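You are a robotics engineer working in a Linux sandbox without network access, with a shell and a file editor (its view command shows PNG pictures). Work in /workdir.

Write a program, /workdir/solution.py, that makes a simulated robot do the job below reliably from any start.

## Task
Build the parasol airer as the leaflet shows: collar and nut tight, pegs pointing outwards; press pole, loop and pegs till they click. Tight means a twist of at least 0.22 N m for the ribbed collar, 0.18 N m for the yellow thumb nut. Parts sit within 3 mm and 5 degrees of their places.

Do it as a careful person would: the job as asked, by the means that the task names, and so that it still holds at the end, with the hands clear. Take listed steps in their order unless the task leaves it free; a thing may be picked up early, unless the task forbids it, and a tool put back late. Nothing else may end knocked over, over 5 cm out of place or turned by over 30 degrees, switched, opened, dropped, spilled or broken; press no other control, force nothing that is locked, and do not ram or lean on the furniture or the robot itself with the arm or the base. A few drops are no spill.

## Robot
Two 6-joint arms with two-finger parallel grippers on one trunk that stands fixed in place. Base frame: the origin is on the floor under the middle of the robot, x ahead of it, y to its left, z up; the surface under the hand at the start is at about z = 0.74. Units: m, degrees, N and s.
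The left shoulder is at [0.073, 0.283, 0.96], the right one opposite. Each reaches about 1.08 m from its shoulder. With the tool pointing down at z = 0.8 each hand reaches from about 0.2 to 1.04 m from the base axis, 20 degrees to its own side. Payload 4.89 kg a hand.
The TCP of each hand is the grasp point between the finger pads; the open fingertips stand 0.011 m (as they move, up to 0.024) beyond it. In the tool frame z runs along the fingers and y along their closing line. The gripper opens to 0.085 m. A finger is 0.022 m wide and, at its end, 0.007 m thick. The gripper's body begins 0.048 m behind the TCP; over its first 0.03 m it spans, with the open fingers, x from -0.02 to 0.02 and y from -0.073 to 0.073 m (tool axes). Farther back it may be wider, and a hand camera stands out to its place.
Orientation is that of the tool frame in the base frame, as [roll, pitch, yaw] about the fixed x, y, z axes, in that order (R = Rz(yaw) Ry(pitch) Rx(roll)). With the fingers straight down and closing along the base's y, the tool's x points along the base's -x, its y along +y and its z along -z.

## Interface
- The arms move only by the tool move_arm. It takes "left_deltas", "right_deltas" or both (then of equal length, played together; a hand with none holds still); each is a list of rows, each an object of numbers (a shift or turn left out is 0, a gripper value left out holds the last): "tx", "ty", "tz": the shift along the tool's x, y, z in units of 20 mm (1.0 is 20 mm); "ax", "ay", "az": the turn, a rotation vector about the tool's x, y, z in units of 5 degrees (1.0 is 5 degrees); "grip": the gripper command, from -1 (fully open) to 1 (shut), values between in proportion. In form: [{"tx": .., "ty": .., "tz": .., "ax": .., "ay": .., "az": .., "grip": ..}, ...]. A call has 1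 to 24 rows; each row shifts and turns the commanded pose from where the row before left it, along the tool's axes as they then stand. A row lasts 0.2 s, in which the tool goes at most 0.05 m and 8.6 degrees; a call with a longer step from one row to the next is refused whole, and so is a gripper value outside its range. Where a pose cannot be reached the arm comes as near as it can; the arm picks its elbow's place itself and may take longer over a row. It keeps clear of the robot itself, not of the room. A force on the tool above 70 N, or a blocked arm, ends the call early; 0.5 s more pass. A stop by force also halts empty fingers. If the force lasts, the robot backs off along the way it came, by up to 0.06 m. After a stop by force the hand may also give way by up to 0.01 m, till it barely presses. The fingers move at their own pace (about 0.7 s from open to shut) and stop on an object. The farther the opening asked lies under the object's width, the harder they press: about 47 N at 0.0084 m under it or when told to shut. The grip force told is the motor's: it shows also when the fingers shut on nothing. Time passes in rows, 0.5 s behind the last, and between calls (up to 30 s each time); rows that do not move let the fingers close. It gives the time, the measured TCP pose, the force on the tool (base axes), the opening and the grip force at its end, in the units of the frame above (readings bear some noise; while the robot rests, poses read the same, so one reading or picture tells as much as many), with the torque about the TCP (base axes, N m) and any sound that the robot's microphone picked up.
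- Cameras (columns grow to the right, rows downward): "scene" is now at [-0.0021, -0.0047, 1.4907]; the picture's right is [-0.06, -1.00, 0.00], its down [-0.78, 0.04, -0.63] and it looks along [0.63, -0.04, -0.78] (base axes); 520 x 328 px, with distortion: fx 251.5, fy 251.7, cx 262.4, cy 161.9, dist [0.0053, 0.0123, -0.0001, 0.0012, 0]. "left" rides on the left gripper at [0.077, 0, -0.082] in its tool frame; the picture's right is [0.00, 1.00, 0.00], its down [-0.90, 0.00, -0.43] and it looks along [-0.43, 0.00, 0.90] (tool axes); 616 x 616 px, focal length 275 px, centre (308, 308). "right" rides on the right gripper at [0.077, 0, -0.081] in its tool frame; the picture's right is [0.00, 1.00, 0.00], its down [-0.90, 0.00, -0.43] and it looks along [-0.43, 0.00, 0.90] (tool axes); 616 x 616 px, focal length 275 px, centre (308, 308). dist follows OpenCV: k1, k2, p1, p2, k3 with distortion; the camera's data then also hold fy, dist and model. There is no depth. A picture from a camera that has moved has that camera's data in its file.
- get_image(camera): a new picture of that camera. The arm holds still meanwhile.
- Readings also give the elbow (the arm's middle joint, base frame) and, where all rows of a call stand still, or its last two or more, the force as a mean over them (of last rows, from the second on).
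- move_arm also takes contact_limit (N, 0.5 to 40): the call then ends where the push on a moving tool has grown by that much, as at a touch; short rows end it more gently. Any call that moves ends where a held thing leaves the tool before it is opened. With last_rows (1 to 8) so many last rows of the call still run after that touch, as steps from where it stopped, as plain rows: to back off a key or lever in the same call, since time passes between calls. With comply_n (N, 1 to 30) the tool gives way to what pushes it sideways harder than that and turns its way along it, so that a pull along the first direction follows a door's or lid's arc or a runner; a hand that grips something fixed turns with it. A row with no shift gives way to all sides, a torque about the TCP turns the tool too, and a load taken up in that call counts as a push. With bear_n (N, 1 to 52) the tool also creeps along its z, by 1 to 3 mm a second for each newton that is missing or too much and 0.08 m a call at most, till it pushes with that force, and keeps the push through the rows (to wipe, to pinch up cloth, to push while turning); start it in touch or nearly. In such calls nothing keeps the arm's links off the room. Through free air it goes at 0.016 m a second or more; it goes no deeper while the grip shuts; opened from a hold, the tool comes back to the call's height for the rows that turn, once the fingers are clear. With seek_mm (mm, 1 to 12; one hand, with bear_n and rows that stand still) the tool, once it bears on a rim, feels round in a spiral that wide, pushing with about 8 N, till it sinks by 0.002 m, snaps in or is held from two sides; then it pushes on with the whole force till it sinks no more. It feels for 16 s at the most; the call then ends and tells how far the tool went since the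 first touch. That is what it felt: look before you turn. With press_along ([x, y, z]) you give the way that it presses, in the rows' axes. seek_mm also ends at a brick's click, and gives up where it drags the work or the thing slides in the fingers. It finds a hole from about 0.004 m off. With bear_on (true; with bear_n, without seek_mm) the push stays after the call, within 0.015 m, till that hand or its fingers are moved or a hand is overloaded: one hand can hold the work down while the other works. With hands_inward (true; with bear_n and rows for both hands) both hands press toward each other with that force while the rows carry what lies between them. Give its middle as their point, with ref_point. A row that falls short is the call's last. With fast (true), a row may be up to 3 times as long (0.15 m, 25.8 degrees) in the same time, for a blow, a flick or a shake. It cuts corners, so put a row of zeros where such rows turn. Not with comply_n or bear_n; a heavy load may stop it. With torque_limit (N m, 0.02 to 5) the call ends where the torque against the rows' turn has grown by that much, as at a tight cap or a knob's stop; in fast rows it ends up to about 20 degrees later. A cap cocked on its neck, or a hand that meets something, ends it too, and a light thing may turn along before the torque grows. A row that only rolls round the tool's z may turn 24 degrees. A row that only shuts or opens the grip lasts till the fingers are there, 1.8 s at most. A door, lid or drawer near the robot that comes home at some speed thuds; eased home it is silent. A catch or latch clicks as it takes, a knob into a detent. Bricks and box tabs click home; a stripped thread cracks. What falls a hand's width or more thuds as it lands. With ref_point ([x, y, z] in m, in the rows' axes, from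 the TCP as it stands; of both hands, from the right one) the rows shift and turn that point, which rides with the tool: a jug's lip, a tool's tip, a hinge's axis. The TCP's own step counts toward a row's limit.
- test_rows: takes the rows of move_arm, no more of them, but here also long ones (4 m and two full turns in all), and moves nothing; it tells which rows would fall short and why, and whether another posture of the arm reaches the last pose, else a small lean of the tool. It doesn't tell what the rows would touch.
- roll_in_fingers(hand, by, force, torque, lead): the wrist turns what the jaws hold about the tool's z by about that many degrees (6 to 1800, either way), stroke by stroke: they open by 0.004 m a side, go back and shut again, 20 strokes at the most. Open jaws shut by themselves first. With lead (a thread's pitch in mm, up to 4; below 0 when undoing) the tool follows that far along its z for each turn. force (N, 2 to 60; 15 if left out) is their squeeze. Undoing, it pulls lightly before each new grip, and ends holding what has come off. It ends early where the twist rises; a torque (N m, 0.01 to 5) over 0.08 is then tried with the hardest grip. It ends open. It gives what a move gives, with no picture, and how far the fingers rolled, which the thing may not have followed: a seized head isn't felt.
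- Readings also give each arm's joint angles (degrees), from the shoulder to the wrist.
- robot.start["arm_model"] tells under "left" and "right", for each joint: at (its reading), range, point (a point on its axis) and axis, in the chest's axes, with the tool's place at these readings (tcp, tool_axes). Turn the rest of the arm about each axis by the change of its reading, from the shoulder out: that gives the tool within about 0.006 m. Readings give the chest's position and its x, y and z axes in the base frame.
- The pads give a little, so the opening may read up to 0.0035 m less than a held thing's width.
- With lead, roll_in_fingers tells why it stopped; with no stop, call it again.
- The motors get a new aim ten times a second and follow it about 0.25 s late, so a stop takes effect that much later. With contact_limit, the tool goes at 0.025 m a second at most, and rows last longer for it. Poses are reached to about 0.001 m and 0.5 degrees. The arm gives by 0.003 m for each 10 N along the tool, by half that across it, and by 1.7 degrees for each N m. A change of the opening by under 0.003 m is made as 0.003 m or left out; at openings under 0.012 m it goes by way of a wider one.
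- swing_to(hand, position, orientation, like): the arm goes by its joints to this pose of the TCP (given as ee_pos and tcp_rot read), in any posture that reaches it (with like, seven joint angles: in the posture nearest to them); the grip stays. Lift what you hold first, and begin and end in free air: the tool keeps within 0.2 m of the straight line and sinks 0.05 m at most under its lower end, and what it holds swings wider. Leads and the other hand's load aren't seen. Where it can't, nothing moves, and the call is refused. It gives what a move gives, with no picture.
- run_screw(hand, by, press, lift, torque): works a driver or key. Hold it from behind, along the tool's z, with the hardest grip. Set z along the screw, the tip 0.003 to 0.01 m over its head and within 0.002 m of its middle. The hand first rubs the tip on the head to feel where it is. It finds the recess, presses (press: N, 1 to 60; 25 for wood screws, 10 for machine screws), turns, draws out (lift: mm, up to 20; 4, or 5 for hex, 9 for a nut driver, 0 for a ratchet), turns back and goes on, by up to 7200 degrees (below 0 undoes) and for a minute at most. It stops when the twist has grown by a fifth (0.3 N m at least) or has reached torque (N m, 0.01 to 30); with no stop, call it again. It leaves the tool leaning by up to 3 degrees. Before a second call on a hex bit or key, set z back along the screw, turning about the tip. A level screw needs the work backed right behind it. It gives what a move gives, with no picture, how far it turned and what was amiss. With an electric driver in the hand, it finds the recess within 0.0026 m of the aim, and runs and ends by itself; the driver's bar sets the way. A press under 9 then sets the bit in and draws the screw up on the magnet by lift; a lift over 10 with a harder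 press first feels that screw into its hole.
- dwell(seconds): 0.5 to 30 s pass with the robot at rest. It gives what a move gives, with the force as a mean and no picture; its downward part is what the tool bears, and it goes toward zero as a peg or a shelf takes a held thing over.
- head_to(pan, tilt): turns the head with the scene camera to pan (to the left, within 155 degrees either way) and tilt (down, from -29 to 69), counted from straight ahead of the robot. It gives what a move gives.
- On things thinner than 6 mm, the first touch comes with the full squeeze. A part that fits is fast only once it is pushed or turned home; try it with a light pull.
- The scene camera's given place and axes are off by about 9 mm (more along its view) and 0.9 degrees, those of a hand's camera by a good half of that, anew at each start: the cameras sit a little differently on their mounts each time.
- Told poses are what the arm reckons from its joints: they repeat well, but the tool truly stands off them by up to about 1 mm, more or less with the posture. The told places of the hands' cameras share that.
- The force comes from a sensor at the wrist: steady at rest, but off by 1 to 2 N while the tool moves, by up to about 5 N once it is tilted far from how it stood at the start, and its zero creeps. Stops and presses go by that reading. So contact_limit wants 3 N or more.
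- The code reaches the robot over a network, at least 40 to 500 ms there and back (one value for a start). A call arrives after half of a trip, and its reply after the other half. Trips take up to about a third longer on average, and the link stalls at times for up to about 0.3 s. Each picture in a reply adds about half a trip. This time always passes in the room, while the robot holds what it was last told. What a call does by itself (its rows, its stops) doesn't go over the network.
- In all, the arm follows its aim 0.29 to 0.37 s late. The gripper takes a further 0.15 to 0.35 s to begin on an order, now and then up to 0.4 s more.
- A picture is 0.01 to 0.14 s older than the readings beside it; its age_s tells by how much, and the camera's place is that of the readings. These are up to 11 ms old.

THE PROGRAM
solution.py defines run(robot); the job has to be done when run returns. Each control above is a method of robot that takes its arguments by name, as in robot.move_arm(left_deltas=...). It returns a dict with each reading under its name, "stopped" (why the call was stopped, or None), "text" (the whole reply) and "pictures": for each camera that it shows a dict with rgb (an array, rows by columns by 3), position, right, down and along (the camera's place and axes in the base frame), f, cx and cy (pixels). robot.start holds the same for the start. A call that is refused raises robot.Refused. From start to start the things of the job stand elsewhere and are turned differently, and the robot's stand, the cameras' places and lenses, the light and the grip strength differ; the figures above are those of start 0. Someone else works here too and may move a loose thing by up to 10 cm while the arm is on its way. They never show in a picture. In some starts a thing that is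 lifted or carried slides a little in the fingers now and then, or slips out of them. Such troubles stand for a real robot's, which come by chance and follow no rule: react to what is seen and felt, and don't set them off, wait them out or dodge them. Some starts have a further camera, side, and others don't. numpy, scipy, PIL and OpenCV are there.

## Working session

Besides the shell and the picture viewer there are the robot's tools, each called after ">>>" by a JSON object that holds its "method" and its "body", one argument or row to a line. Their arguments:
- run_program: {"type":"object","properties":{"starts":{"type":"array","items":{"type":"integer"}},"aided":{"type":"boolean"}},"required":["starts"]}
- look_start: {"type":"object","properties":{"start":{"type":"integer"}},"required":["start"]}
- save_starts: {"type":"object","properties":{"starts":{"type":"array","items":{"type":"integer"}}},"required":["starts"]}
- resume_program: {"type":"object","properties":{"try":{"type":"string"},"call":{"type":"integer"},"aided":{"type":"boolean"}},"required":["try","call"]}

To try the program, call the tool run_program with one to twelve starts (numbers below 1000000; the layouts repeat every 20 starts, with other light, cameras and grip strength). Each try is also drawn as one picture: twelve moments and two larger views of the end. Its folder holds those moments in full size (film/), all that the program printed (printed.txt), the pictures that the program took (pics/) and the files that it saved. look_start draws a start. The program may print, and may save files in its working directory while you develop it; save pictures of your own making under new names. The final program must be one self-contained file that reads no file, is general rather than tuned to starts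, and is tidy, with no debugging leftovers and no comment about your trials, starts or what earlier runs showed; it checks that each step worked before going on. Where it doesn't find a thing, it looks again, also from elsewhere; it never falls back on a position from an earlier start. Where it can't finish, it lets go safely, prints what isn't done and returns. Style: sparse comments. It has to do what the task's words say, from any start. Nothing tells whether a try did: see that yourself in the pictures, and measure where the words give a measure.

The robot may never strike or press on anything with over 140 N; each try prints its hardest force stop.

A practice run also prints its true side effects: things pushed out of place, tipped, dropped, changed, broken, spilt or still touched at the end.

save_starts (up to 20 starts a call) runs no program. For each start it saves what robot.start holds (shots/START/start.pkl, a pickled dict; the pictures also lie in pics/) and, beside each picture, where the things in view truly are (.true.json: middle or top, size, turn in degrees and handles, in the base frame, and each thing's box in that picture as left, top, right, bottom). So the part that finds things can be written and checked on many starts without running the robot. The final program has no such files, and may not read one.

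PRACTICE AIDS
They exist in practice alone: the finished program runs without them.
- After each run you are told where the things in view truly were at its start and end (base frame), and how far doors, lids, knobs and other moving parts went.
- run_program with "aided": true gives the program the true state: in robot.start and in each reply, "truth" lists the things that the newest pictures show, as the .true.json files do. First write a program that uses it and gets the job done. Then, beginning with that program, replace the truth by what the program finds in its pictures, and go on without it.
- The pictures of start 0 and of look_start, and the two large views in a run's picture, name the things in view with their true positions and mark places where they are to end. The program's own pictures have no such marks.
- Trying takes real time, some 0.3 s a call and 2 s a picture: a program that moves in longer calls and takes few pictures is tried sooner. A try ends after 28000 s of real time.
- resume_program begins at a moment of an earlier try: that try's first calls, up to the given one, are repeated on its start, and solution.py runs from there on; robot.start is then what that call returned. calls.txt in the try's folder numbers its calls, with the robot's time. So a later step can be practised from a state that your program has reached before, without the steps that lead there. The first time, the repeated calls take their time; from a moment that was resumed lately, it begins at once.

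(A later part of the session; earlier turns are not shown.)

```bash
sub('m6_move.py',"        self.clicked, self.spot, self.failed = False, None, []\n","        self.clicked, self.spot, self.failed = False, None, []\n        self.random = np.random.default_rng(0)\n")
E
cat > m9_handle.py <<'E'
from m8_grasp import *


# ---------------------------------------------------------------- planning how to take a part

def cheapest(options):
    return sorted((o for o in options if o[0] < np.inf), key=lambda o: o[0])


def varied(holds):
    """The best few of the holds at each place on the part."""
    places = {}
    for hold in holds:
        places.setdefault(tuple(np.round(hold.grasp.pose[:3, 3] / 0.02)), []).append(hold)
    return [hold for group in places.values() for hold in best_holds(group, 2, 20)]


class Planner(Survey):
    def wary(self, holds):
        """Adds a cost to holds that are like one that has failed."""
        for hold, (hand, tool) in itertools.product(holds, self.failed):
            if hold.hand is hand and norm(hold.tool[:3, 3] - tool[:3, 3]) < 0.008 and np.abs(hold.tool - tool).max() < 0.25:
                hold.cost += 1.2
        return holds

    def picks(self, thing, also=(), without=(), fitting=False):
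        thing.grasps = thing.grasps or ([] if fitting else found_grasps(thing))
        room = Room(self.things(thing, *without) + list(also), self.board)
        return self.wary(pick_holds(self.hands, thing, room, FITTING[thing.kind] + ([] if fitting or thing.kind == 'dish' else thing.grasps)))

    def fits(self, goals):
        room = Room(self.things(), self.board)
        return self.wary([Hold(hand, g, goal, room, PLAY_OUT, g.cost + goal.cost, goal.hover)
                          for hand in self.hands for goal in goals for g in FITTING[goal.kind]])

    def plan(self, things, goals):
        """The holds in turn that bring one of the things to one of the goals most easily, or None."""
        fitting, fits, others = [p for thing in things for p in self.picks(thing, fitting=True)], self.fits(goals), None
        for _ in range(6):
            cost, way = self.direct(fitting, fits)
            if cost > 4.5:
                others = others or [self.picks(thing) for thing in things]
                good = [p for holds in others for hand in self.hands for p in varied([h for h in holds if h.hand is hand])]
                way = self.passed(good, fits, cost) or way
            if way is None or (way[0].is_reachable() and way[-1].is_reachable()):
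                return way
        return None

    def direct(self, picks, fits):
        alike, best = {}, (np.inf, None)
        for f in fits:
            alike.setdefault((f.hand, f.grasp), []).append(f)
        for cost, p, f in cheapest((p.cost + f.cost, p, f) for p in picks for f in alike.get((p.hand, p.grasp), ()))[:1500]:
            if cost > best[0]:
                break
            if p.check() and f.check():
                best = min(best, (p.cost + f.cost + apart(p.tool, f.tool)[1] / 900, [p, f]), key=lambda way: way[0])
        return best

    def passed(self, picks, fits, limit=np.inf):
        """The best way that passes the part from one hand to the other, if it costs less than limit."""
        best, agree, met = None, {}, {}
        for cost, p, f in cheapest((p.cost + f.cost + 1.5, p, f) for p in picks for f in fits if f.hand is not p.hand)[:8000]:
            if cost > limit or len(met) > 25:
                break
            if (p.grasp, f.grasp) not in agree:
                agree[p.grasp, f.grasp] = grips_agree(p.grasp, f.grasp)
            if agree[p.grasp, f.grasp] and f.check() and p.cost + f.cost + 1.5 < limit:
                if (p, f.grasp) not in met:
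                    met[p, f.grasp] = self.meeting(p, f)
                if met[p, f.grasp]:
                    best, limit = [p, *met[p, f.grasp], f], p.cost + f.cost + 1.5
        return best

    def meeting(self, giving, taking):
        room = giving.room
        spots = [(4 * z + 0.3 * (y < 0), apply(self.board.pose, (-0.06, y, z))) for y in (0.24, -0.24) for z in (0.1, 0.15, 0.2, 0.27)]
        for _, pose in meetings(giving.hand, giving.grasp, taking.hand, taking.grasp, spots)[:80]:
            give, take = holds = [Hold(h.hand, h.grasp, giving.part.at(pose), room, ()) for h in (giving, taking)]
            if any(np.abs(h.tool - tool).max() < 0.03 for h in holds for _, tool in self.failed):
                continue
            if room.gap_to(give.part) > 0.015 and all(room.clearance(h.hand, h.tool @ shift(0, 0, -back), h.grasp.width + 0.014) > 0.012
                                                      for h in holds for back in (0, BACK_OFF)):
                a, b = give.hand.links(give.tool), take.hand.links(take.tool)
                if np.min(norm(a[:, None, :3] - b[:, :3]) - a[:, None, 3] - b[:, 3]) > 0.04:
                    give.opening, take.opening = (h.grasp.width + 0.014 for h in holds)
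                    return holds
        return None

    def resting_place(self, hand, grasp, thing):
        """A hold that lays a part down where there is most room about it."""
        room = Room(self.things(thing), self.board)
        spots = apply(self.board.pose, lifted(np.mgrid[-0.15:0.08:0.02, -0.34:0.35:0.02].reshape(2, -1).T, 0))
        flat = cKDTree(room.points[::5, :2])
        space = np.minimum(flat.query(spots[:, :2])[0], norm(spots - self.built[0].pose[:3, 3]) - 0.19)
        space = np.minimum(space, 0.07) - [0.03 * any(h.arm.posture(pointing_down(p + (0.04, 0, 0.06))) is None for h in self.hands) for p in spots]
        rests, odds = resting(thing.shape)
        hanging = frame((pointing_down((0, 0, 0)) @ inv(grasp.pose))[:3, :3]) @ shift(-thing.shape.middle)
        lowest = apply(hanging, np.vstack([thing.shape.hull, apply(grasp.pose, gripper(grasp.width).hull)]))[:, 2].min()
        ways = [(0.01 * angle(T[2, :3], thing.pose[2, :3]), T) for T in rests[odds > 0.04]] + [(3, shift(0, 0, -lowest) @ hanging)]
        holds = []
        for k, (cost, T), yaw in itertools.product(np.argsort(0.02 * norm(spots[:, :2] - (0.3, 0)) - space)[:12:2], ways, range(0, 360, 30)):
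            part = thing.at(shift(spots[k] + 2 * MM * Z) @ turn(Z, yaw) @ T)
            if part.pose[2, :3] @ grasp.pose[:3, 2] < -0.4:
                near = flat.query(apply(part.pose, part.shape.points[::40])[:, :2])[0].min()
                holds.append(Hold(hand, grasp, part, room, PLAY_IN, cost - 40 * min(near, 0.05) if near > 0.008 else np.inf))
        return first_reachable(self.wary(holds))

    def aside(self, thing):
        """The holds that take a thing and lay it down elsewhere, or None."""
        for pick in best_holds(self.picks(thing), 6):
            lay = pick.is_reachable() and self.resting_place(pick.hand, pick.grasp, thing)
            if lay:
                return [pick, lay]
        return None

    def hardship(self, thing, also, without):
        costs = [hold.cost for hold in best_holds(self.picks(thing, also, without), 6)]
        return np.mean(costs + [6] * (6 - len(costs)))

    def blockers(self, thing):
        """The loose things that keep the fingers from a thing."""
        near = sorted((t for t in self.loose if t is not thing and norm(t.middle - thing.middle) < 0.17),
                      key=lambda t: t.distance(apply(thing.pose, thing.shape.points[::9])).min())
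        hold = near and first_reachable(self.picks(thing, without=near))
        if not hold:
            return []
        poses = [hold.tool @ shift(0, 0, -back) for back in (0, 0.02, BACK_OFF)] + [hold.lift()]
        return [t for t in near if any(Room([t], self.board).clearance(hold.hand, T, hold.opening) < 0.7 * MM for T in poses)] or near[:2]
E
cat > mA_carry.py <<'E'
from m9_handle import *


# ---------------------------------------------------------------- picking, passing and laying down

class Handling(Planner):
    @contextlib.contextmanager
    def trying(self, hold):
        """Remembers a hold with which something went wrong."""
        try:
            yield hold.hand
        except Trouble:
            self.failed.append((hold.hand, hold.tool))
            raise

    def back_off(self, hand, gap=None):
        if gap is not None:
            hand.load = None
            self.grip(hand, gap)
        self.line(hand, hand.pose @ shift(0, 0, -BACK_OFF))

    def close_on(self, hold):
        hand, kind = hold.hand, hold.part.kind
        self.grip(hand, 0.056 if kind == 'gasket' else 0)
        if not max(0.002, hold.grasp.width - 0.007) < hand.gap < hold.grasp.width + 0.005:
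            self.back_off(hand, hold.opening)
            raise Trouble(f'the fingers did not close on the {kind}')
        hand.load = hold.load()

    def approach(self, hand, T):
        """Goes to a grasp from behind, feeling for what may be in the way."""
        poses = self.track(hand, [T @ shift(0, 0, -0.018)], 0.012, 8) + [T @ shift(0, 0, -k * 0.003) for k in range(5, -1, -1)]
        if self.play({hand: poses}, contact_limit=10)['stopped'] and apart(hand.pose, T)[0] > 0.003:
            self.back_off(hand)
            raise Trouble('the fingers met something on their way in')

    def come_to(self, hold):
        ready = hold.tool @ shift(0, 0, -BACK_OFF)
        self.make_room(hold.hand, hold.tool, ready)
        self.travel(hold.hand, ready, hold.opening)

    def pick(self, hold):
        thing, self.spot = hold.part, hold.part.middle
        with self.trying(hold) as hand:
            self.come_to(hold)
            view, others = self.snap(hand), self.things(thing)
            seen = fit([view], thing, slack((1.5, 1.5, 0.3), (1, 1, 3)), others)
            log('pre', thing.kind, difference(thing.pose, seen.pose, self.board.pose, thing.middle), '%.2f %.0f' % (seen.support, seen.seen))
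            draw(self, 'pre_' + thing.kind, view, [seen])
            contact = apply(hold.tool, fingertip(hold.grasp.width) * Z)
            change = apply(seen.pose @ inv(thing.pose), contact) - contact
            if seen.seen > 40 and (seen.support < 0.33 or norm(change) > 0.004 or apart(seen.pose, thing.pose)[1] > 8):
                thing.merit = 0
                raise Trouble(f'the {thing.kind} is not where it was')
            self.approach(hand, shift(change) @ hold.tool)
            self.close_on(hold)
            self.loose.remove(thing)
            if self.line(hand, hold.lift() @ inv(hold.tool) @ hand.aim, step=0.008, contact_limit=15)['stopped']:
                self.line(hand, shift(change + 2 * MM * Z) @ hold.tool, step=0.008, contact_limit=8)
                self.back_off(hand, hold.opening)
                raise Trouble(f'the {thing.kind} is caught on something')

    def see_load(self, hand, view, others=(), doubt=1):
        """The held part as the hand's own camera shows it."""
        held, pivot = hand.held()[0], apply(hand.pose, (fingertip(hand.gap) - 0.007) * Z)
        spread = slack((1.5, 0.4, 1), (1.5, 3, 1.5), hand.pose) * doubt
        seen = best_fit([view], held, spread, others, pivot)
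        if seen.support < 0.5:
            wider = best_fit([view], held, 3 * spread, others, pivot, searches=3)
            seen = wider if wider.support > seen.support + 0.1 and wider.seen > 0.6 * seen.seen else seen
        log('held', held.kind, difference(held.pose, seen.pose, hand.pose, pivot), '%.2f %.0f' % (seen.support, seen.seen))
        draw(self, 'held_' + held.kind, view, [seen])
        if hand.gap < 0.002 or (seen.seen > 40 and seen.support < 0.25):
            raise Trouble(f'the {held.kind} is not held as it was')
        hand.load = seen.at(inv(hand.pose) @ seen.pose)
        return seen

    def hand_over(self, give, take):
        with self.trying(give) as giver:
            self.make_room(giver, give.tool)
            self.travel(giver, give.tool)
            self.spot = give.part.middle
        seen = self.see_load(giver, self.snap(giver), doubt=1.5)
        with self.trying(take) as taker:
            room, grasp, views = self.room(taker), seen.pose @ take.grasp.pose, []
            sides = (grasp @ turn(axis, side) @ shift(0, 0, -0.07) for side in (28, -28, 15, -15) for axis in (X, Y))
            for pose in [T for T in sides if room.clearance(taker, T, take.opening) > 0.01][:1] + [grasp @ shift(0, 0, -0.04)]:
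                self.travel(taker, pose, take.opening, room)
                views.append(self.snap(taker))
            again = best_fit(views, seen, slack(2.5, 2.5, grasp), pivot=grasp[:3, 3])
            log('taker sees', len(views), difference(seen.pose, again.pose, taker.pose, grasp[:3, 3]), '%.2f' % again.support)
            draw(self, 'take0', views[0], [again]), draw(self, 'take', views[-1], [again])
            if again.support < 0.3:
                raise Trouble(f'the {seen.kind} is not held out as it should be')
            self.approach(taker, again.pose @ take.grasp.pose)
            self.close_on(take)
        self.back_off(giver, give.opening)

    def fetch(self, holds):
        log('plan', holds[0].part.kind, rel(self, holds[0].part.pose), ' | '.join('%s %.2f w%.0f o%.0f %s' % (h.hand.name, h.cost, h.grasp.width * 1000, h.opening * 1000, rel(self, h.tool)) for h in holds))
        self.pick(holds[0])
        if len(holds) > 2:
            self.hand_over(*holds[1:3])
        return holds[-1]

    def lay_down(self, hold):
        with self.trying(hold) as hand:
            self.make_room(hand, hold.tool)
            self.travel(hand, hold.lift())
            self.spot = hold.part.middle
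            self.line(hand, shift(0, 0, -MM) @ hold.tool, step=0.006, contact_limit=5)
        self.back_off(hand, hold.opening)
        hold.part.merit = 0.5
        self.loose.append(hold.part)

    def free_hands(self):
        """Lays down what the hands still hold."""
        for hand in self.hands:
            if hand.load and (hand.gap < 0.002 or (hand.squeeze < 10 and hand.load.kind != 'gasket')):
                hand.load = None
        spots = [self.spot]
        for hand in [h for h in self.hands if h.load]:
            hold = self.resting_place(hand, Grasp(inv(hand.load.pose), hand.gap, 0, True), hand.held()[0])
            if hold is None:
                raise Trouble(f'there is no room to lay the {hand.load.kind} down')
            self.lay_down(hold)
            spots = [self.spot] + spots
        return spots
E
cat > mB_build.py <<'E'
from mA_carry import *


# ---------------------------------------------------------------- putting the airer together

def up(mm):
    return shift(0, 0, mm * MM)


class Joint:
    """How a part goes onto its host: its seat and the turns that are alike; the heights over the seat (mm) at which it
    is surely on, first meets the host, and is held to look; and the spot on the host to look at, with its radius."""

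    def __init__(self, host, seat, step, on, lead, hover, mark, near):
        self.host, self.seat, self.step, self.on, self.lead, self.hover = host, seat, step, on, lead, hover
        self.mark, self.near = np.array(mark) * MM, near * MM


JOINTS = dict(
    dish=Joint('foot', up(17.5), 15, 6, 30, 45, (0, 0, 47), 80),
    gasket=Joint('foot', up(21.3), 15, 26, 26, 40, (0, 0, 47), 30),
    collar=Joint('foot', up(26), 15, 11, 21, 35, (0, 0, 47), 30),
    pole=Joint('foot', up(17.5) @ turn(Z, 30), 60, 6, 30, 44, (0, 0, 47), 23),
    hub=Joint('pole', up(136.3), 60, 5, 24, 78, (0, 0, 165), 50),
    arm=Joint('hub', up(22.2) @ shift(0.01925, 0, 0), 60, 7, 17, 28, (0, 0, 22), 40),
    disc=Joint('pole', up(171), 15, 6, 35, 45, (0, 0, 185), 42),
    nut=Joint('pole', up(180.2), 15, 12, 26, 36, (0, 0, 190), 33),
    loop=Joint('pole', up(197.6), 60, 4.5, 8.5, 22, (0, 0, 195), 33),
    peg=Joint('arm', up(11.5) @ shift(0.108, 0, 0), 360, 8.3, 9.5, 22, (108, 0, 12), 35))
CLICKS = dict(pole=(0, 0, 0.2055), loop=(0, 0, 0.0468), peg=(0.002, 0, 0.012))  # where to press each
THREADS = dict(collar=(2, 0.38), nut=(1.25, 0.32))  # pitch in mm, twist in N m


class Place(Thing):
    """A part as it is to sit on its host."""

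    def __init__(self, kind, pose, host):
        super().__init__(kind, pose)
        self.host, self.hover, self.cost = host, JOINTS[kind].hover * MM, 0.0


class Airer(Handling):
    def fitted(self, *kinds):
        return [t for t in self.built if t.kind in kinds]

    def places(self, kind):
        """The free places for a kind of part; those that would overhang the racks cost most."""
        joint = JOINTS[kind]
        places = [Place(kind, host.pose @ turn(Z, spin) @ joint.seat, host) for host in self.fitted(joint.host) for spin in range(0, 360, joint.step)]
        for place in places:
            place.cost = 5 * (place.middle - self.built[0].middle) @ (-0.4, 1, 0) + 0.7 if KIT[kind] > 1 else 0
        return [place for place in places if all(norm(t.middle - place.middle) > 0.03 for t in self.fitted(kind))]

    def hover(self, hold, seat):
        """Holds the part over its seat on the host and looks at both; returns the place as it is seen."""
        hand, host, joint = hold.hand, hold.part.host, JOINTS[hold.part.kind]
        self.make_room(hand, hold.tool)
        over, mark = up(joint.hover) @ host.pose @ seat @ inv(hand.load.pose), apply(host.pose, joint.mark)
        room, views = self.room(hand), []
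        peeks = (up(10) @ shift(unit(over[:3, :3] @ way * (1, 1, 0)) * 0.035) @ over for way in (-X, Y, -Y))
        for pose in [T for T in peeks if Route(hand, room, hand.gap, hand.load).gaps(T).min() > 0.006][:1] + [over]:
            self.travel(hand, pose, room=room)
            views.append(self.snap(hand))
        self.spot = mark
        held = self.see_load(hand, views[-1], self.things())
        for view in views:
            view.blockers += hand.held(view.pose @ inv(hand.mount))
        group = [host] if held.kind == 'peg' else [t for t in self.built if t.kind not in ('arm', 'peg')]
        spread = slack((1.5, 1.5, 0.5), (0.2, 0.2, dict(pole=8, hub=2.5, arm=2.5, peg=2.5).get(held.kind, 0.1)))
        seen = best_fit(views, host.carrying(group), spread, self.things(*group), mark, near=joint.near)
        log('goal', difference(host.pose, seen.pose, self.board.pose, mark), '%.2f %.0f' % (seen.support, seen.seen))
        if seen.support < 0.25:
            raise Trouble(f'the {host.kind} is not where it was')
        move = np.r_[apply(seen.pose, joint.mark) - mark, log_rot(seen.pose @ inv(host.pose))] * (1, 1, 0, 0, 0, 1)
        self.move_built(displaced(move, mark), group if held.kind == 'peg' else self.built)
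        draw(self, 'hover_' + held.kind, views[0], [t for t in group if norm(t.middle - mark) < 0.1], box=(*views[0].project(mark), 90))
        return host.pose @ seat

    def height(self, hand, goal):
        return (hand.held()[0].pose[2, 3] - goal[2, 3]) / MM

    def lower(self, hand, goal, end):
        """Lowers the part onto its place until it bears on something."""
        T, joint = goal @ inv(hand.load.pose), JOINTS[hand.load.kind]
        self.line(hand, up(joint.hover - 5) @ T, step=0.01)
        heights = [joint.hover - 5]
        while heights[-1] > end:
            heights.append(heights[-1] - (2 if heights[-1] < joint.lead + 3 else 4))
        self.play({hand: [up(z) @ T for z in heights[1:]]}, contact_limit=7)

    def bear(self, hand, poses, **options):
        self.play({hand: poses}, bear_n=10, press_along=(-hand.aim[2, :3]).tolist(), **options)

    def press(self, hand):
        """Pushes straight down, harder step by step, until there is a click."""
        start, free = hand.aim, hand.force[2]
        for depth in range(3, 39, 3):
            if self.clicked or hand.force[2] - free > 48:
                break
            if self.play({hand: [up(1.5 - depth) @ start, up(-depth) @ start]})['stopped']:
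                break
        self.rest(hand)

    def insert(self, hold):
        """Brings the held part onto its place, feeling for it if need be; returns its pose there."""
        hand, kind, joint = hold.hand, hold.part.kind, JOINTS[hold.part.kind]
        seat, self.clicked = inv(hold.part.host.pose) @ hold.part.pose, False
        for reach in (2.5, 4, 5):
            goal = self.hover(hold, seat)
            if kind == 'gasket':
                T, hand.load = goal @ inv(hand.load.pose), None
                self.line(hand, up(14) @ T, step=0.004, contact_limit=7)
                return goal

            def is_on():
                log('height %.1f' % self.height(hand, goal), v1((hand.held()[0].pose - goal)[:2, 3], 1000))
                return self.clicked or self.height(hand, goal) < joint.on
            self.lower(hand, goal, -5)
            if not is_on() and kind != 'peg':
                self.bear(hand, [hand.aim] * 3)
            if not is_on() or (kind == 'peg' and reach > 3):
                self.bear(hand, [hand.aim] * 2, seek_mm=reach)
            if not is_on() and kind in ('pole', 'hub', 'arm'):
                self.bear(hand, [about(turn(Z, a), goal[:3, 3]) @ hand.aim for a in (2, 4, 6, 3, 0, -2, -4, -6, -3, 0)])
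            if kind in CLICKS and (is_on() or kind == 'peg'):
                self.press(hand)
            if is_on() and (self.clicked or kind != 'peg' or self.height(hand, goal) < 3):
                return up(max(self.height(hand, goal), 0)) @ goal if kind in THREADS else goal
            self.line(hand, up(joint.hover - self.height(hand, goal)) @ hand.pose, step=0.008)
        raise Trouble(f'the {kind} does not go onto its place')

    def add(self, holds):
        hold = self.fetch(holds)
        with self.trying(hold) as hand:
            thing = Thing(hold.part.kind, self.insert(hold))
        thing.home = self.clicked if thing.kind in CLICKS else thing.kind not in ('gasket', *THREADS)
        self.built.append(thing)
        self.back_off(hand, hold.opening)
        if not self.clicked and thing.kind != 'gasket' and not self.sits(thing, [self.snap(hand)]):
            if not self.sits(thing, self.views_of(thing.middle, CLOSE_VIEWS[:4], 0.2)):
                self.built.remove(thing)
                raise Trouble(f'the {thing.kind} did not stay in its place')

    def sits(self, thing, views):
        """Whether the views show a part where it was put."""
        turns = (1, 2.5, 2) if thing.kind == 'arm' else (1, 1, dict(nut=12, hub=3).get(thing.kind, 1))
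        seen = best_fit(views, thing, slack(1, turns, thing.pose), self.things(thing), thing.pose[:3, 3])
        log('after', thing.kind, difference(thing.pose, seen.pose, thing.pose, thing.pose[:3, 3]), '%.2f %.0f' % (seen.support, seen.seen))
        draw(self, 'after_' + thing.kind, views[0], [seen]) if views else None
        return seen.support > 0.35 and apart(seen.pose, thing.pose)[0] < 0.004 and angle(seen.pose[:3, 2], Z) < 7

    def reach(self, thing, grasps, plays):
        """Brings open fingers about a part of the airer."""
        room, self.spot = Room(self.things(thing), self.board), thing.middle
        holds = [Hold(hand, g, thing, room, plays, g.cost + 2 * norm(hand.pose[:3, 3] - thing.middle)) for hand in self.hands for g in grasps]
        for hold in best_holds(self.wary(holds), 1):
            with self.trying(hold) as hand:
                self.come_to(hold)
                self.approach(hand, hold.tool)
            return hold
        raise Trouble(f'the {thing.kind} is out of reach')

    def send_home(self, thing):
        self.spot = thing.middle
        if thing.kind == 'gasket':
            self.push_gasket(thing)
        elif thing.kind in THREADS:
            self.tighten(thing)
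        else:
            self.push_top(thing)
        thing.home = True

    def push_gasket(self, gasket):
        """Slides the gasket down the foot's boss with the fingertips, across it and across again."""
        hand, gap = self.right, 0.046
        for yaw in (90, 0):
            T = pointing_down(gasket.pose[:3, 3] + (4.7 * MM + fingertip(gap)) * Z, yaw)
            self.make_room(hand, T)
            self.travel(hand, up(34) @ T, gap)
            self.line(hand, up(-18) @ T, step=0.003, contact_limit=35)
            height = (hand.pose[2, 3] - T[2, 3]) / MM
            log('gasket at %.1f' % height)
            self.line(hand, up(34) @ T, step=0.012)
        if height < -3:
            self.built.remove(gasket)
        if abs(height) > 3:
            raise Trouble('the gasket does not lie on the dish')

    def push_top(self, thing):
        """Presses a part that has not clicked yet with shut fingertips."""
        hold = self.reach(thing, pinches([np.array(CLICKS[thing.kind]) / MM + 5 * Z], Y, 0, (0,), spins=range(0, 180, 45)), (0,))
        self.clicked = False
        self.press(hold.hand)
        self.back_off(hold.hand)
        if not self.clicked:
            raise Trouble(f'the {thing.kind} does not click')

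    def tighten(self, thing):
        pitch, twist = THREADS[thing.kind]
        joint = JOINTS[thing.kind]
        seat = (self.fitted(joint.host)[0].pose @ joint.seat)[2, 3]
        hold = self.reach(thing, across(FITTING[thing.kind][0].width / MM, 2 * thing.shape.middle[2] / MM, (2.5,), 30), (14, 10))
        hand, grip_height = hold.hand, hold.tool[2, 3] - thing.pose[2, 3]

        def roll(degrees):
            reply = self.call('roll_in_fingers', hand=hand.name, by=degrees, lead=pitch * np.sign(degrees), torque=0.07, force=20)
            self.rest(hand)
            thing.pose = shift(0, 0, max(hand.pose[2, 3] - grip_height, seat) - thing.pose[2, 3]) @ thing.pose
            return 'stopped' in reply['text']
        tight = any(roll(1500) for _ in range(6)) and self.wring(hand, twist, hold.opening)
        log('tight', tight, '%.1f' % ((thing.pose[2, 3] - seat) / MM))
        cocked = tight and thing.pose[2, 3] > seat + 0.004
        if cocked:
            roll(-400)
        self.back_off(hand, hold.opening)
        if cocked or not tight:
            raise Trouble(f'the {thing.kind} is not tight')
        thing.pose[2, 3] = seat

    def wring(self, hand, twist, opening):
        """Turns on in small steps until the wrist feels the twist; says whether it did."""
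        for _ in range(4):
            self.line(hand, hand.aim @ turn(Z, min(hand.arm.solve(hand.aim)['roll'] - 20, 0)))
            free = hand.moment[2]
            self.grip(hand, 0)
            while hand.arm.solve(hand.aim)['roll'] > -150:
                felt = hand.moment[2] - free
                log('twist %.2f' % felt)
                if felt > twist:
                    return True
                self.play({hand: [hand.aim @ turn(Z, np.clip((twist - felt) / 0.05, 2, 5))]})
            self.grip(hand, opening)
        return False

    def see_arms(self):
        """Measures how the arms stand; returns by how many degrees each one that is there is off its place."""
        hub, arms = self.fitted('hub')[0], self.fitted('arm')
        views, errors = self.views_of(apply(hub.pose, 0.03 * Z), ((-60, 12), (60, 12)), 0.2), {}
        if len(views) < 2:
            raise Trouble('the arms cannot be seen')
        top = self.fitted('arm', 'peg')
        star = best_fit(views, hub.carrying(top), slack((1, 1, 0.1), (0.01, 0.01, 6)), self.things(hub, *top), limit=80)
        log('star', difference(hub.pose, star.pose, self.board.pose, hub.middle), '%.2f' % star.support)
        self.move_built(star.pose @ inv(hub.pose), self.built if apart(star.pose, hub.pose)[1] > 7 else top)
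        for arm in arms:
            pegs = [t for t in self.fitted('peg') if norm(t.pose[:3, 3] - apply(arm.pose, 0.108 * X)) < 0.03]
            seen = best_fit(views, arm, slack((0.5, 0.8, 0.4), (0.1, 0.4 if self.fitted('nut') else 2, 3), arm.pose), self.things(arm, *pegs), arm.pose[:3, 3])
            if seen.support > 0.3:
                self.move_built(seen.pose @ inv(arm.pose), [arm, *pegs])
                errors[arm] = wrap(heading(apply(inv(hub.pose), arm.middle)), 60), wrap(heading(hub.pose[:3, :3].T @ arm.pose[:3, 0]), 60)
            log('arm', rel(self, arm.pose), '%.2f' % seen.support, np.array(errors.get(arm, 0)))
        draw(self, 'arms', views[0], arms)
        return errors

    def straighten_arms(self):
        """Sets right the arms that the nut has dragged round, by closing the fingers lightly where each should stand."""
        hub = self.fitted('hub')[0]
        for _ in range(3):
            crooked = [arm for arm, (off, skew) in self.see_arms().items() if abs(off) > 1.7 or abs(skew) > 3]
            for arm in crooked:
                spin = 60 * np.round(heading(apply(inv(hub.pose), arm.middle)) / 60)
                pegs = [t for t in self.fitted('peg') if norm(t.pose[:3, 3] - apply(arm.pose, 0.108 * X)) < 0.03]
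                self.move_built(hub.pose @ turn(Z, spin) @ JOINTS['arm'].seat @ inv(arm.pose), [arm, *pegs])
                hand = self.reach(arm, pinches([(80, 0, 5.75)], Y, 10, (4,), TILTS), (40, 30)).hand
                self.grip(hand, 0.0105)
                self.back_off(hand, 0.03)
            if not crooked:
                return
E
cat > mC_job.py <<'E'
from mB_build import *


# ---------------------------------------------------------------- the job

ORDER = ('dish', 'gasket', 'collar', 'pole', 'hub', 'arm', 'disc', 'nut', 'loop', 'peg')


class Job(Airer):
    asides = 0

    def canopy(self, kind):
        """The arms, or the pegs, as they will stand in the end."""
        seat = JOINTS['arm'].seat @ (JOINTS['peg'].seat if kind == 'peg' else np.eye(4))
        return [Thing(kind, self.fitted('hub')[0].pose @ turn(Z, spin) @ seat) for spin in range(0, 360, 60)]

    def will_be_covered(self, thing, kind):
        """Whether the arms, or the pegs, will make a loose part harder to take."""
        if kind not in thing.covered:
            gone = [t for t in self.loose if ORDER.index(t.kind) <= ORDER.index(thing.kind)]
            thing.covered[kind] = (norm((thing.middle - self.built[0].middle)[:2]) < 0.33 and
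                                   self.hardship(thing, self.canopy(kind), gone) > self.hardship(thing, [], gone) + 0.6)
        return thing.covered[kind]

    def remove(self, thing, kind, depth=2):
        """Fits a loose thing if its turn has come, else lays it aside, else clears what is in its way; says whether it did."""
        holds = thing.kind == kind and self.plan([thing], self.places(kind))
        if holds:
            self.add(holds)
            return True
        holds = self.asides < 16 and self.aside(thing)
        if holds:
            self.asides += 1
            self.lay_down(self.fetch(holds))
            self.look_again(self.spot)
            return True
        return depth > 0 and any(self.remove(other, kind, depth - 1) for other in self.blockers(thing))

    def step(self, kind):
        """Fits one part of a kind, or moves one thing to that end."""
        if not any(t.kind == kind and is_sure(t) for t in self.loose):
            self.search([kind])
        things = [t for t in self.loose if t.kind == kind]
        things = [t for t in things if is_sure(t)] or things
        if not things:
            raise Trouble(f'no {kind} is to be seen')
        if KIT[kind] > 1:
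            urgent = [t for t in self.loose if self.will_be_covered(t, kind)]
            urgent.sort(key=lambda t: (t.kind == kind, norm(t.middle - self.built[0].middle)))
            log('urgent', [(t.kind, v1(t.middle - self.board.pose[:3, 3], 1000, 0)) for t in urgent])
            if any(self.remove(thing, kind) for thing in urgent):
                return
        holds = self.plan(things, self.places(kind))
        if holds:
            self.add(holds)
        elif not any(self.remove(thing, kind) for thing in things):
            self.spot = things[0].middle
            raise Trouble(f'there is no way to take the {kind}')

    def check_arms(self):
        seen = self.see_arms()
        for arm in self.fitted('arm'):
            if arm not in seen and not self.sits(arm, self.views_of(arm.middle, CLOSE_VIEWS[:4], 0.2)):
                self.built.remove(arm)

    def work(self):
        """Does the next piece of the job; says whether there was one."""
        for kind in ORDER:
            for thing in [t for t in self.fitted(kind) if not t.home]:
                self.send_home(thing)
                return True
            if len(self.fitted(kind)) < KIT[kind]:
                self.checked.discard(kind)
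                self.step(kind)
                return True
            if kind in ('arm', 'nut', 'peg') and kind not in self.checked:
                self.check_arms() if kind == 'arm' else self.straighten_arms()
                self.checked.add(kind)
                return True
        return False

    def recover(self):
        for spot in self.free_hands():
            if spot is not None:
                self.look_again(spot, 0.26 if norm((spot - self.built[0].middle)[:2]) < 0.2 else 0.1)
        self.search([kind for kind in KIT if KIT[kind] > sum(t.kind == kind for t in self.built + self.loose)])

    def build(self):
        troubles, best = 0, 0
        while troubles < 12:
            try:
                checkpoint(self, '%03d' % self.robot.n)
                if self.troubled:
                    self.recover()
                    self.troubled = False
                if not self.work():
                    return
            except Exception as trouble:
                log('TROUBLE', repr(trouble), '' if isinstance(trouble, Trouble) else traceback.format_exc()[-700:])
                self.troubled, done = True, sum(t.home for t in self.built)
                troubles, best = 1 if done > best else troubles + 1, max(best, done)

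    def leave(self):
        for tidy in (self.free_hands, lambda: self.make_room(self.left), lambda: self.make_room(self.right)):
            with contextlib.suppress(Trouble):
                tidy()
        for kind in ORDER:
            short = KIT[kind] - sum(t.home for t in self.fitted(kind))
            if short:
                print(f'Not done: {kind} ({short} of {KIT[kind]})')
E
python3 - <<'E'
def sub(f,a,b,n=1):
    s=open(f).read(); assert s.count(a)>=1,(f,a); open(f,'w').write(s.replace(a,b))
sub('mC_job.py',"    asides = 0\n","    def __init__(self, robot):\n        super().__init__(robot)\n        self.asides, self.troubled, self.checked = 0, False, set()\n")
sub('x_dev.py',"    if cls: job.__class__=cls\n","    if cls: job.__class__=cls\n    upgrade(job)\n")
sub('x_dev.py',"def fresh(",'''def upgrade(job):
    for k,v in dict(asides=0,troubled=False,checked=set(),clicked=False,spot=None,failed=[],random=np.random.default_rng(0)).items(): job.__dict__.setdefault(k,v)
    for t in job.things()+[job.board]+[h.load for h in job.hands if h.load]:
        for k,v in dict(riders=(),merit=.5,covered={},home=True).items(): t.__dict__.setdefault(k,v)
        t.grasps=None; t.shape=SHAPES[t.kind]
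def fresh(''')
sub('x_dev.py',"    with open('ck_%s.pkl'%name,'wb') as f: Pick(f).dump((job,job.robot.n))","    G=[t.grasps for t in job.loose]\n    for t in job.loose: t.grasps=None\n    with open('ck_%s.pkl'%name,'wb') as f: Pick(f).dump((job,job.robot.n))\n    for t,g in zip(job.loose,G): t.grasps=g")
E
cat > e_full.py <<'E'


@guarded
def run(robot):
    job=fresh(robot,Job); job.survey()
    log('survey',pr(job.board.pose),' '.join('%s%.2f'%(t.kind[:2],t.merit) for t in job.loose))
    job.search(('arm','peg'))
    job.build(); job.leave()
    log('END',job.robot.last['t'])
E
cat > t_walk.py <<'E'
"""t_walk.py STARTS: the whole main loop against the mock"""
from mock import *
install()
G['Survey'].look_again=lambda self,*a:None
for s in sys.argv[1:]:
    G['LOG'][0]=open('/tmp/walk_%s.txt'%s,'w'); t=time.time()
    job,n=Unpick(open('lay/ck_%s.pkl'%s,'rb')).load(); job.__class__=Job; upgrade(job)
    for x in job.loose:
        x.merit=.6
        if x.kind in ROUND: x.pose=shift(*x.middle[:2],job.board.pose[2,3]+dict(gasket=.01,disc=.0075).get(x.kind,0))
    job.robot=Spy(Mock(job),n); job.robot.job=job
    job.build(); job.leave()
    L=open('/tmp/walk_%s.txt'%s).read().split('\n')
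    print(s,'%.0fs'%(time.time()-t),'sim %.0f'%job.robot.last['t'],'asides',job.asides,'handovers',sum(l.startswith('taker') for l in L),'worst',sorted([float(l.split('|')[0].split()[9]) for l in L if l.startswith('plan')])[-3:],[l[17:70] for l in L if l.startswith('TROUBLE')][:4],flush=True)
E
python3 - <<'E'
s=open('mock.py').read()
s=s.replace("""        text='heard: snap'
        r=s.reply(text)
        if kw.get('contact_limit')==7 and len(kw.get('left_deltas',kw.get('right_deltas')))>3: r['stopped']='touch'
""","""        rows=kw.get('left_deltas',kw.get('right_deltas'))
        r=s.reply('heard: snap' if len(rows)==2 and len(kw)==1 else '')
        if kw.get('contact_limit') in(7,35) and len(rows)>3: r['stopped']='touch'
""").replace("rows=rows[:-1]\n","rows=rows[:-2]\n            if kw.get('contact_limit')==35 and rows: rows=[dict(tz=34/20)]*1+[{}]*3\n")
s=s.replace("def roll_in_fingers(s,**kw): return s.reply('stopped')","def roll_in_fingers(s,**kw): s.t+=120; return s.reply('stopped')")
s=s.replace("G['fit']=nofit;","G['fit']=G['best_fit']=nofit; G['Airer'].wring=lambda *a:True;")
s=s.replace("job.__class__=cls; job.robot","job.__class__=cls; upgrade(job); job.robot")
open('mock.py','w').write(s)
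E
./mk.sh x_dev.py e_full.py; (timeout 550 python3 t_walk.py 9 1 & timeout 550 python3 t_walk.py 0 4; wait)
```

```text
0 57s sim 914 asides 0 handovers 7 worst [1.26, 1.41, 1.91] []
9 62s sim 1011 asides 2 handovers 5 worst [1.91, 1.93, 1.99] ["the hub does not go onto its place') "]
Not done: peg (1 of 6)
4 64s sim 1034 asides 2 handovers 6 worst [2.04, 2.75, 3.31] ["the hub does not go onto its place') ", "the hub does not go onto its place') ", "there is no way to take the peg') ", "there is no way to take the peg') "]
1 70s sim 991 asides 2 handovers 8 worst [2.06, 2.26, 2.48] ["the arms cannot be seen') "]
```

```bash
cd /workdir/dev; ls; wc -l m*.py x_dev.py e_full.py
```

```text
cal_1.pkl
cal_10.pkl
cal_11.pkl
cal_12.pkl
cal_13.pkl
cal_14.pkl
cal_15.pkl
cal_16.pkl
cal_2.pkl
cal_3.pkl
cal_4.pkl
cal_5.pkl
cal_6.pkl
cal_7.pkl
cal_8.pkl
cal_9.pkl
data.py
e3.py
e4.py
e5.py
e6.py
e_full.py
lay
ld.py
lg.sh
m1_geom.py
m2_shape.py
m3_parts.py
m4_see.py
m5_find.py
m6_move.py
m7_survey.py
m8_grasp.py
m9_handle.py
mA_carry.py
mB_build.py
mC_job.py
meas.py
mk.sh
mklay.py
mock.py
mont.py
show.py
t.py
t_dim2.py
t_find.py
t_plan.py
t_stuck.py
t_walk.py
t_why.py
x_dev.py
   169 m1_geom.py
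   150 m2_shape.py
   127 m3_parts.py
   284 m4_see.py
   256 m5_find.py
   309 m6_move.py
   117 m7_survey.py
   184 m8_grasp.py
   129 m9_handle.py
   128 mA_carry.py
   268 mB_build.py
   112 mC_job.py
    27 meas.py
    34 mklay.py
    51 mock.py
    10 mont.py
   105 x_dev.py
     9 e_full.py
  2469 total
```

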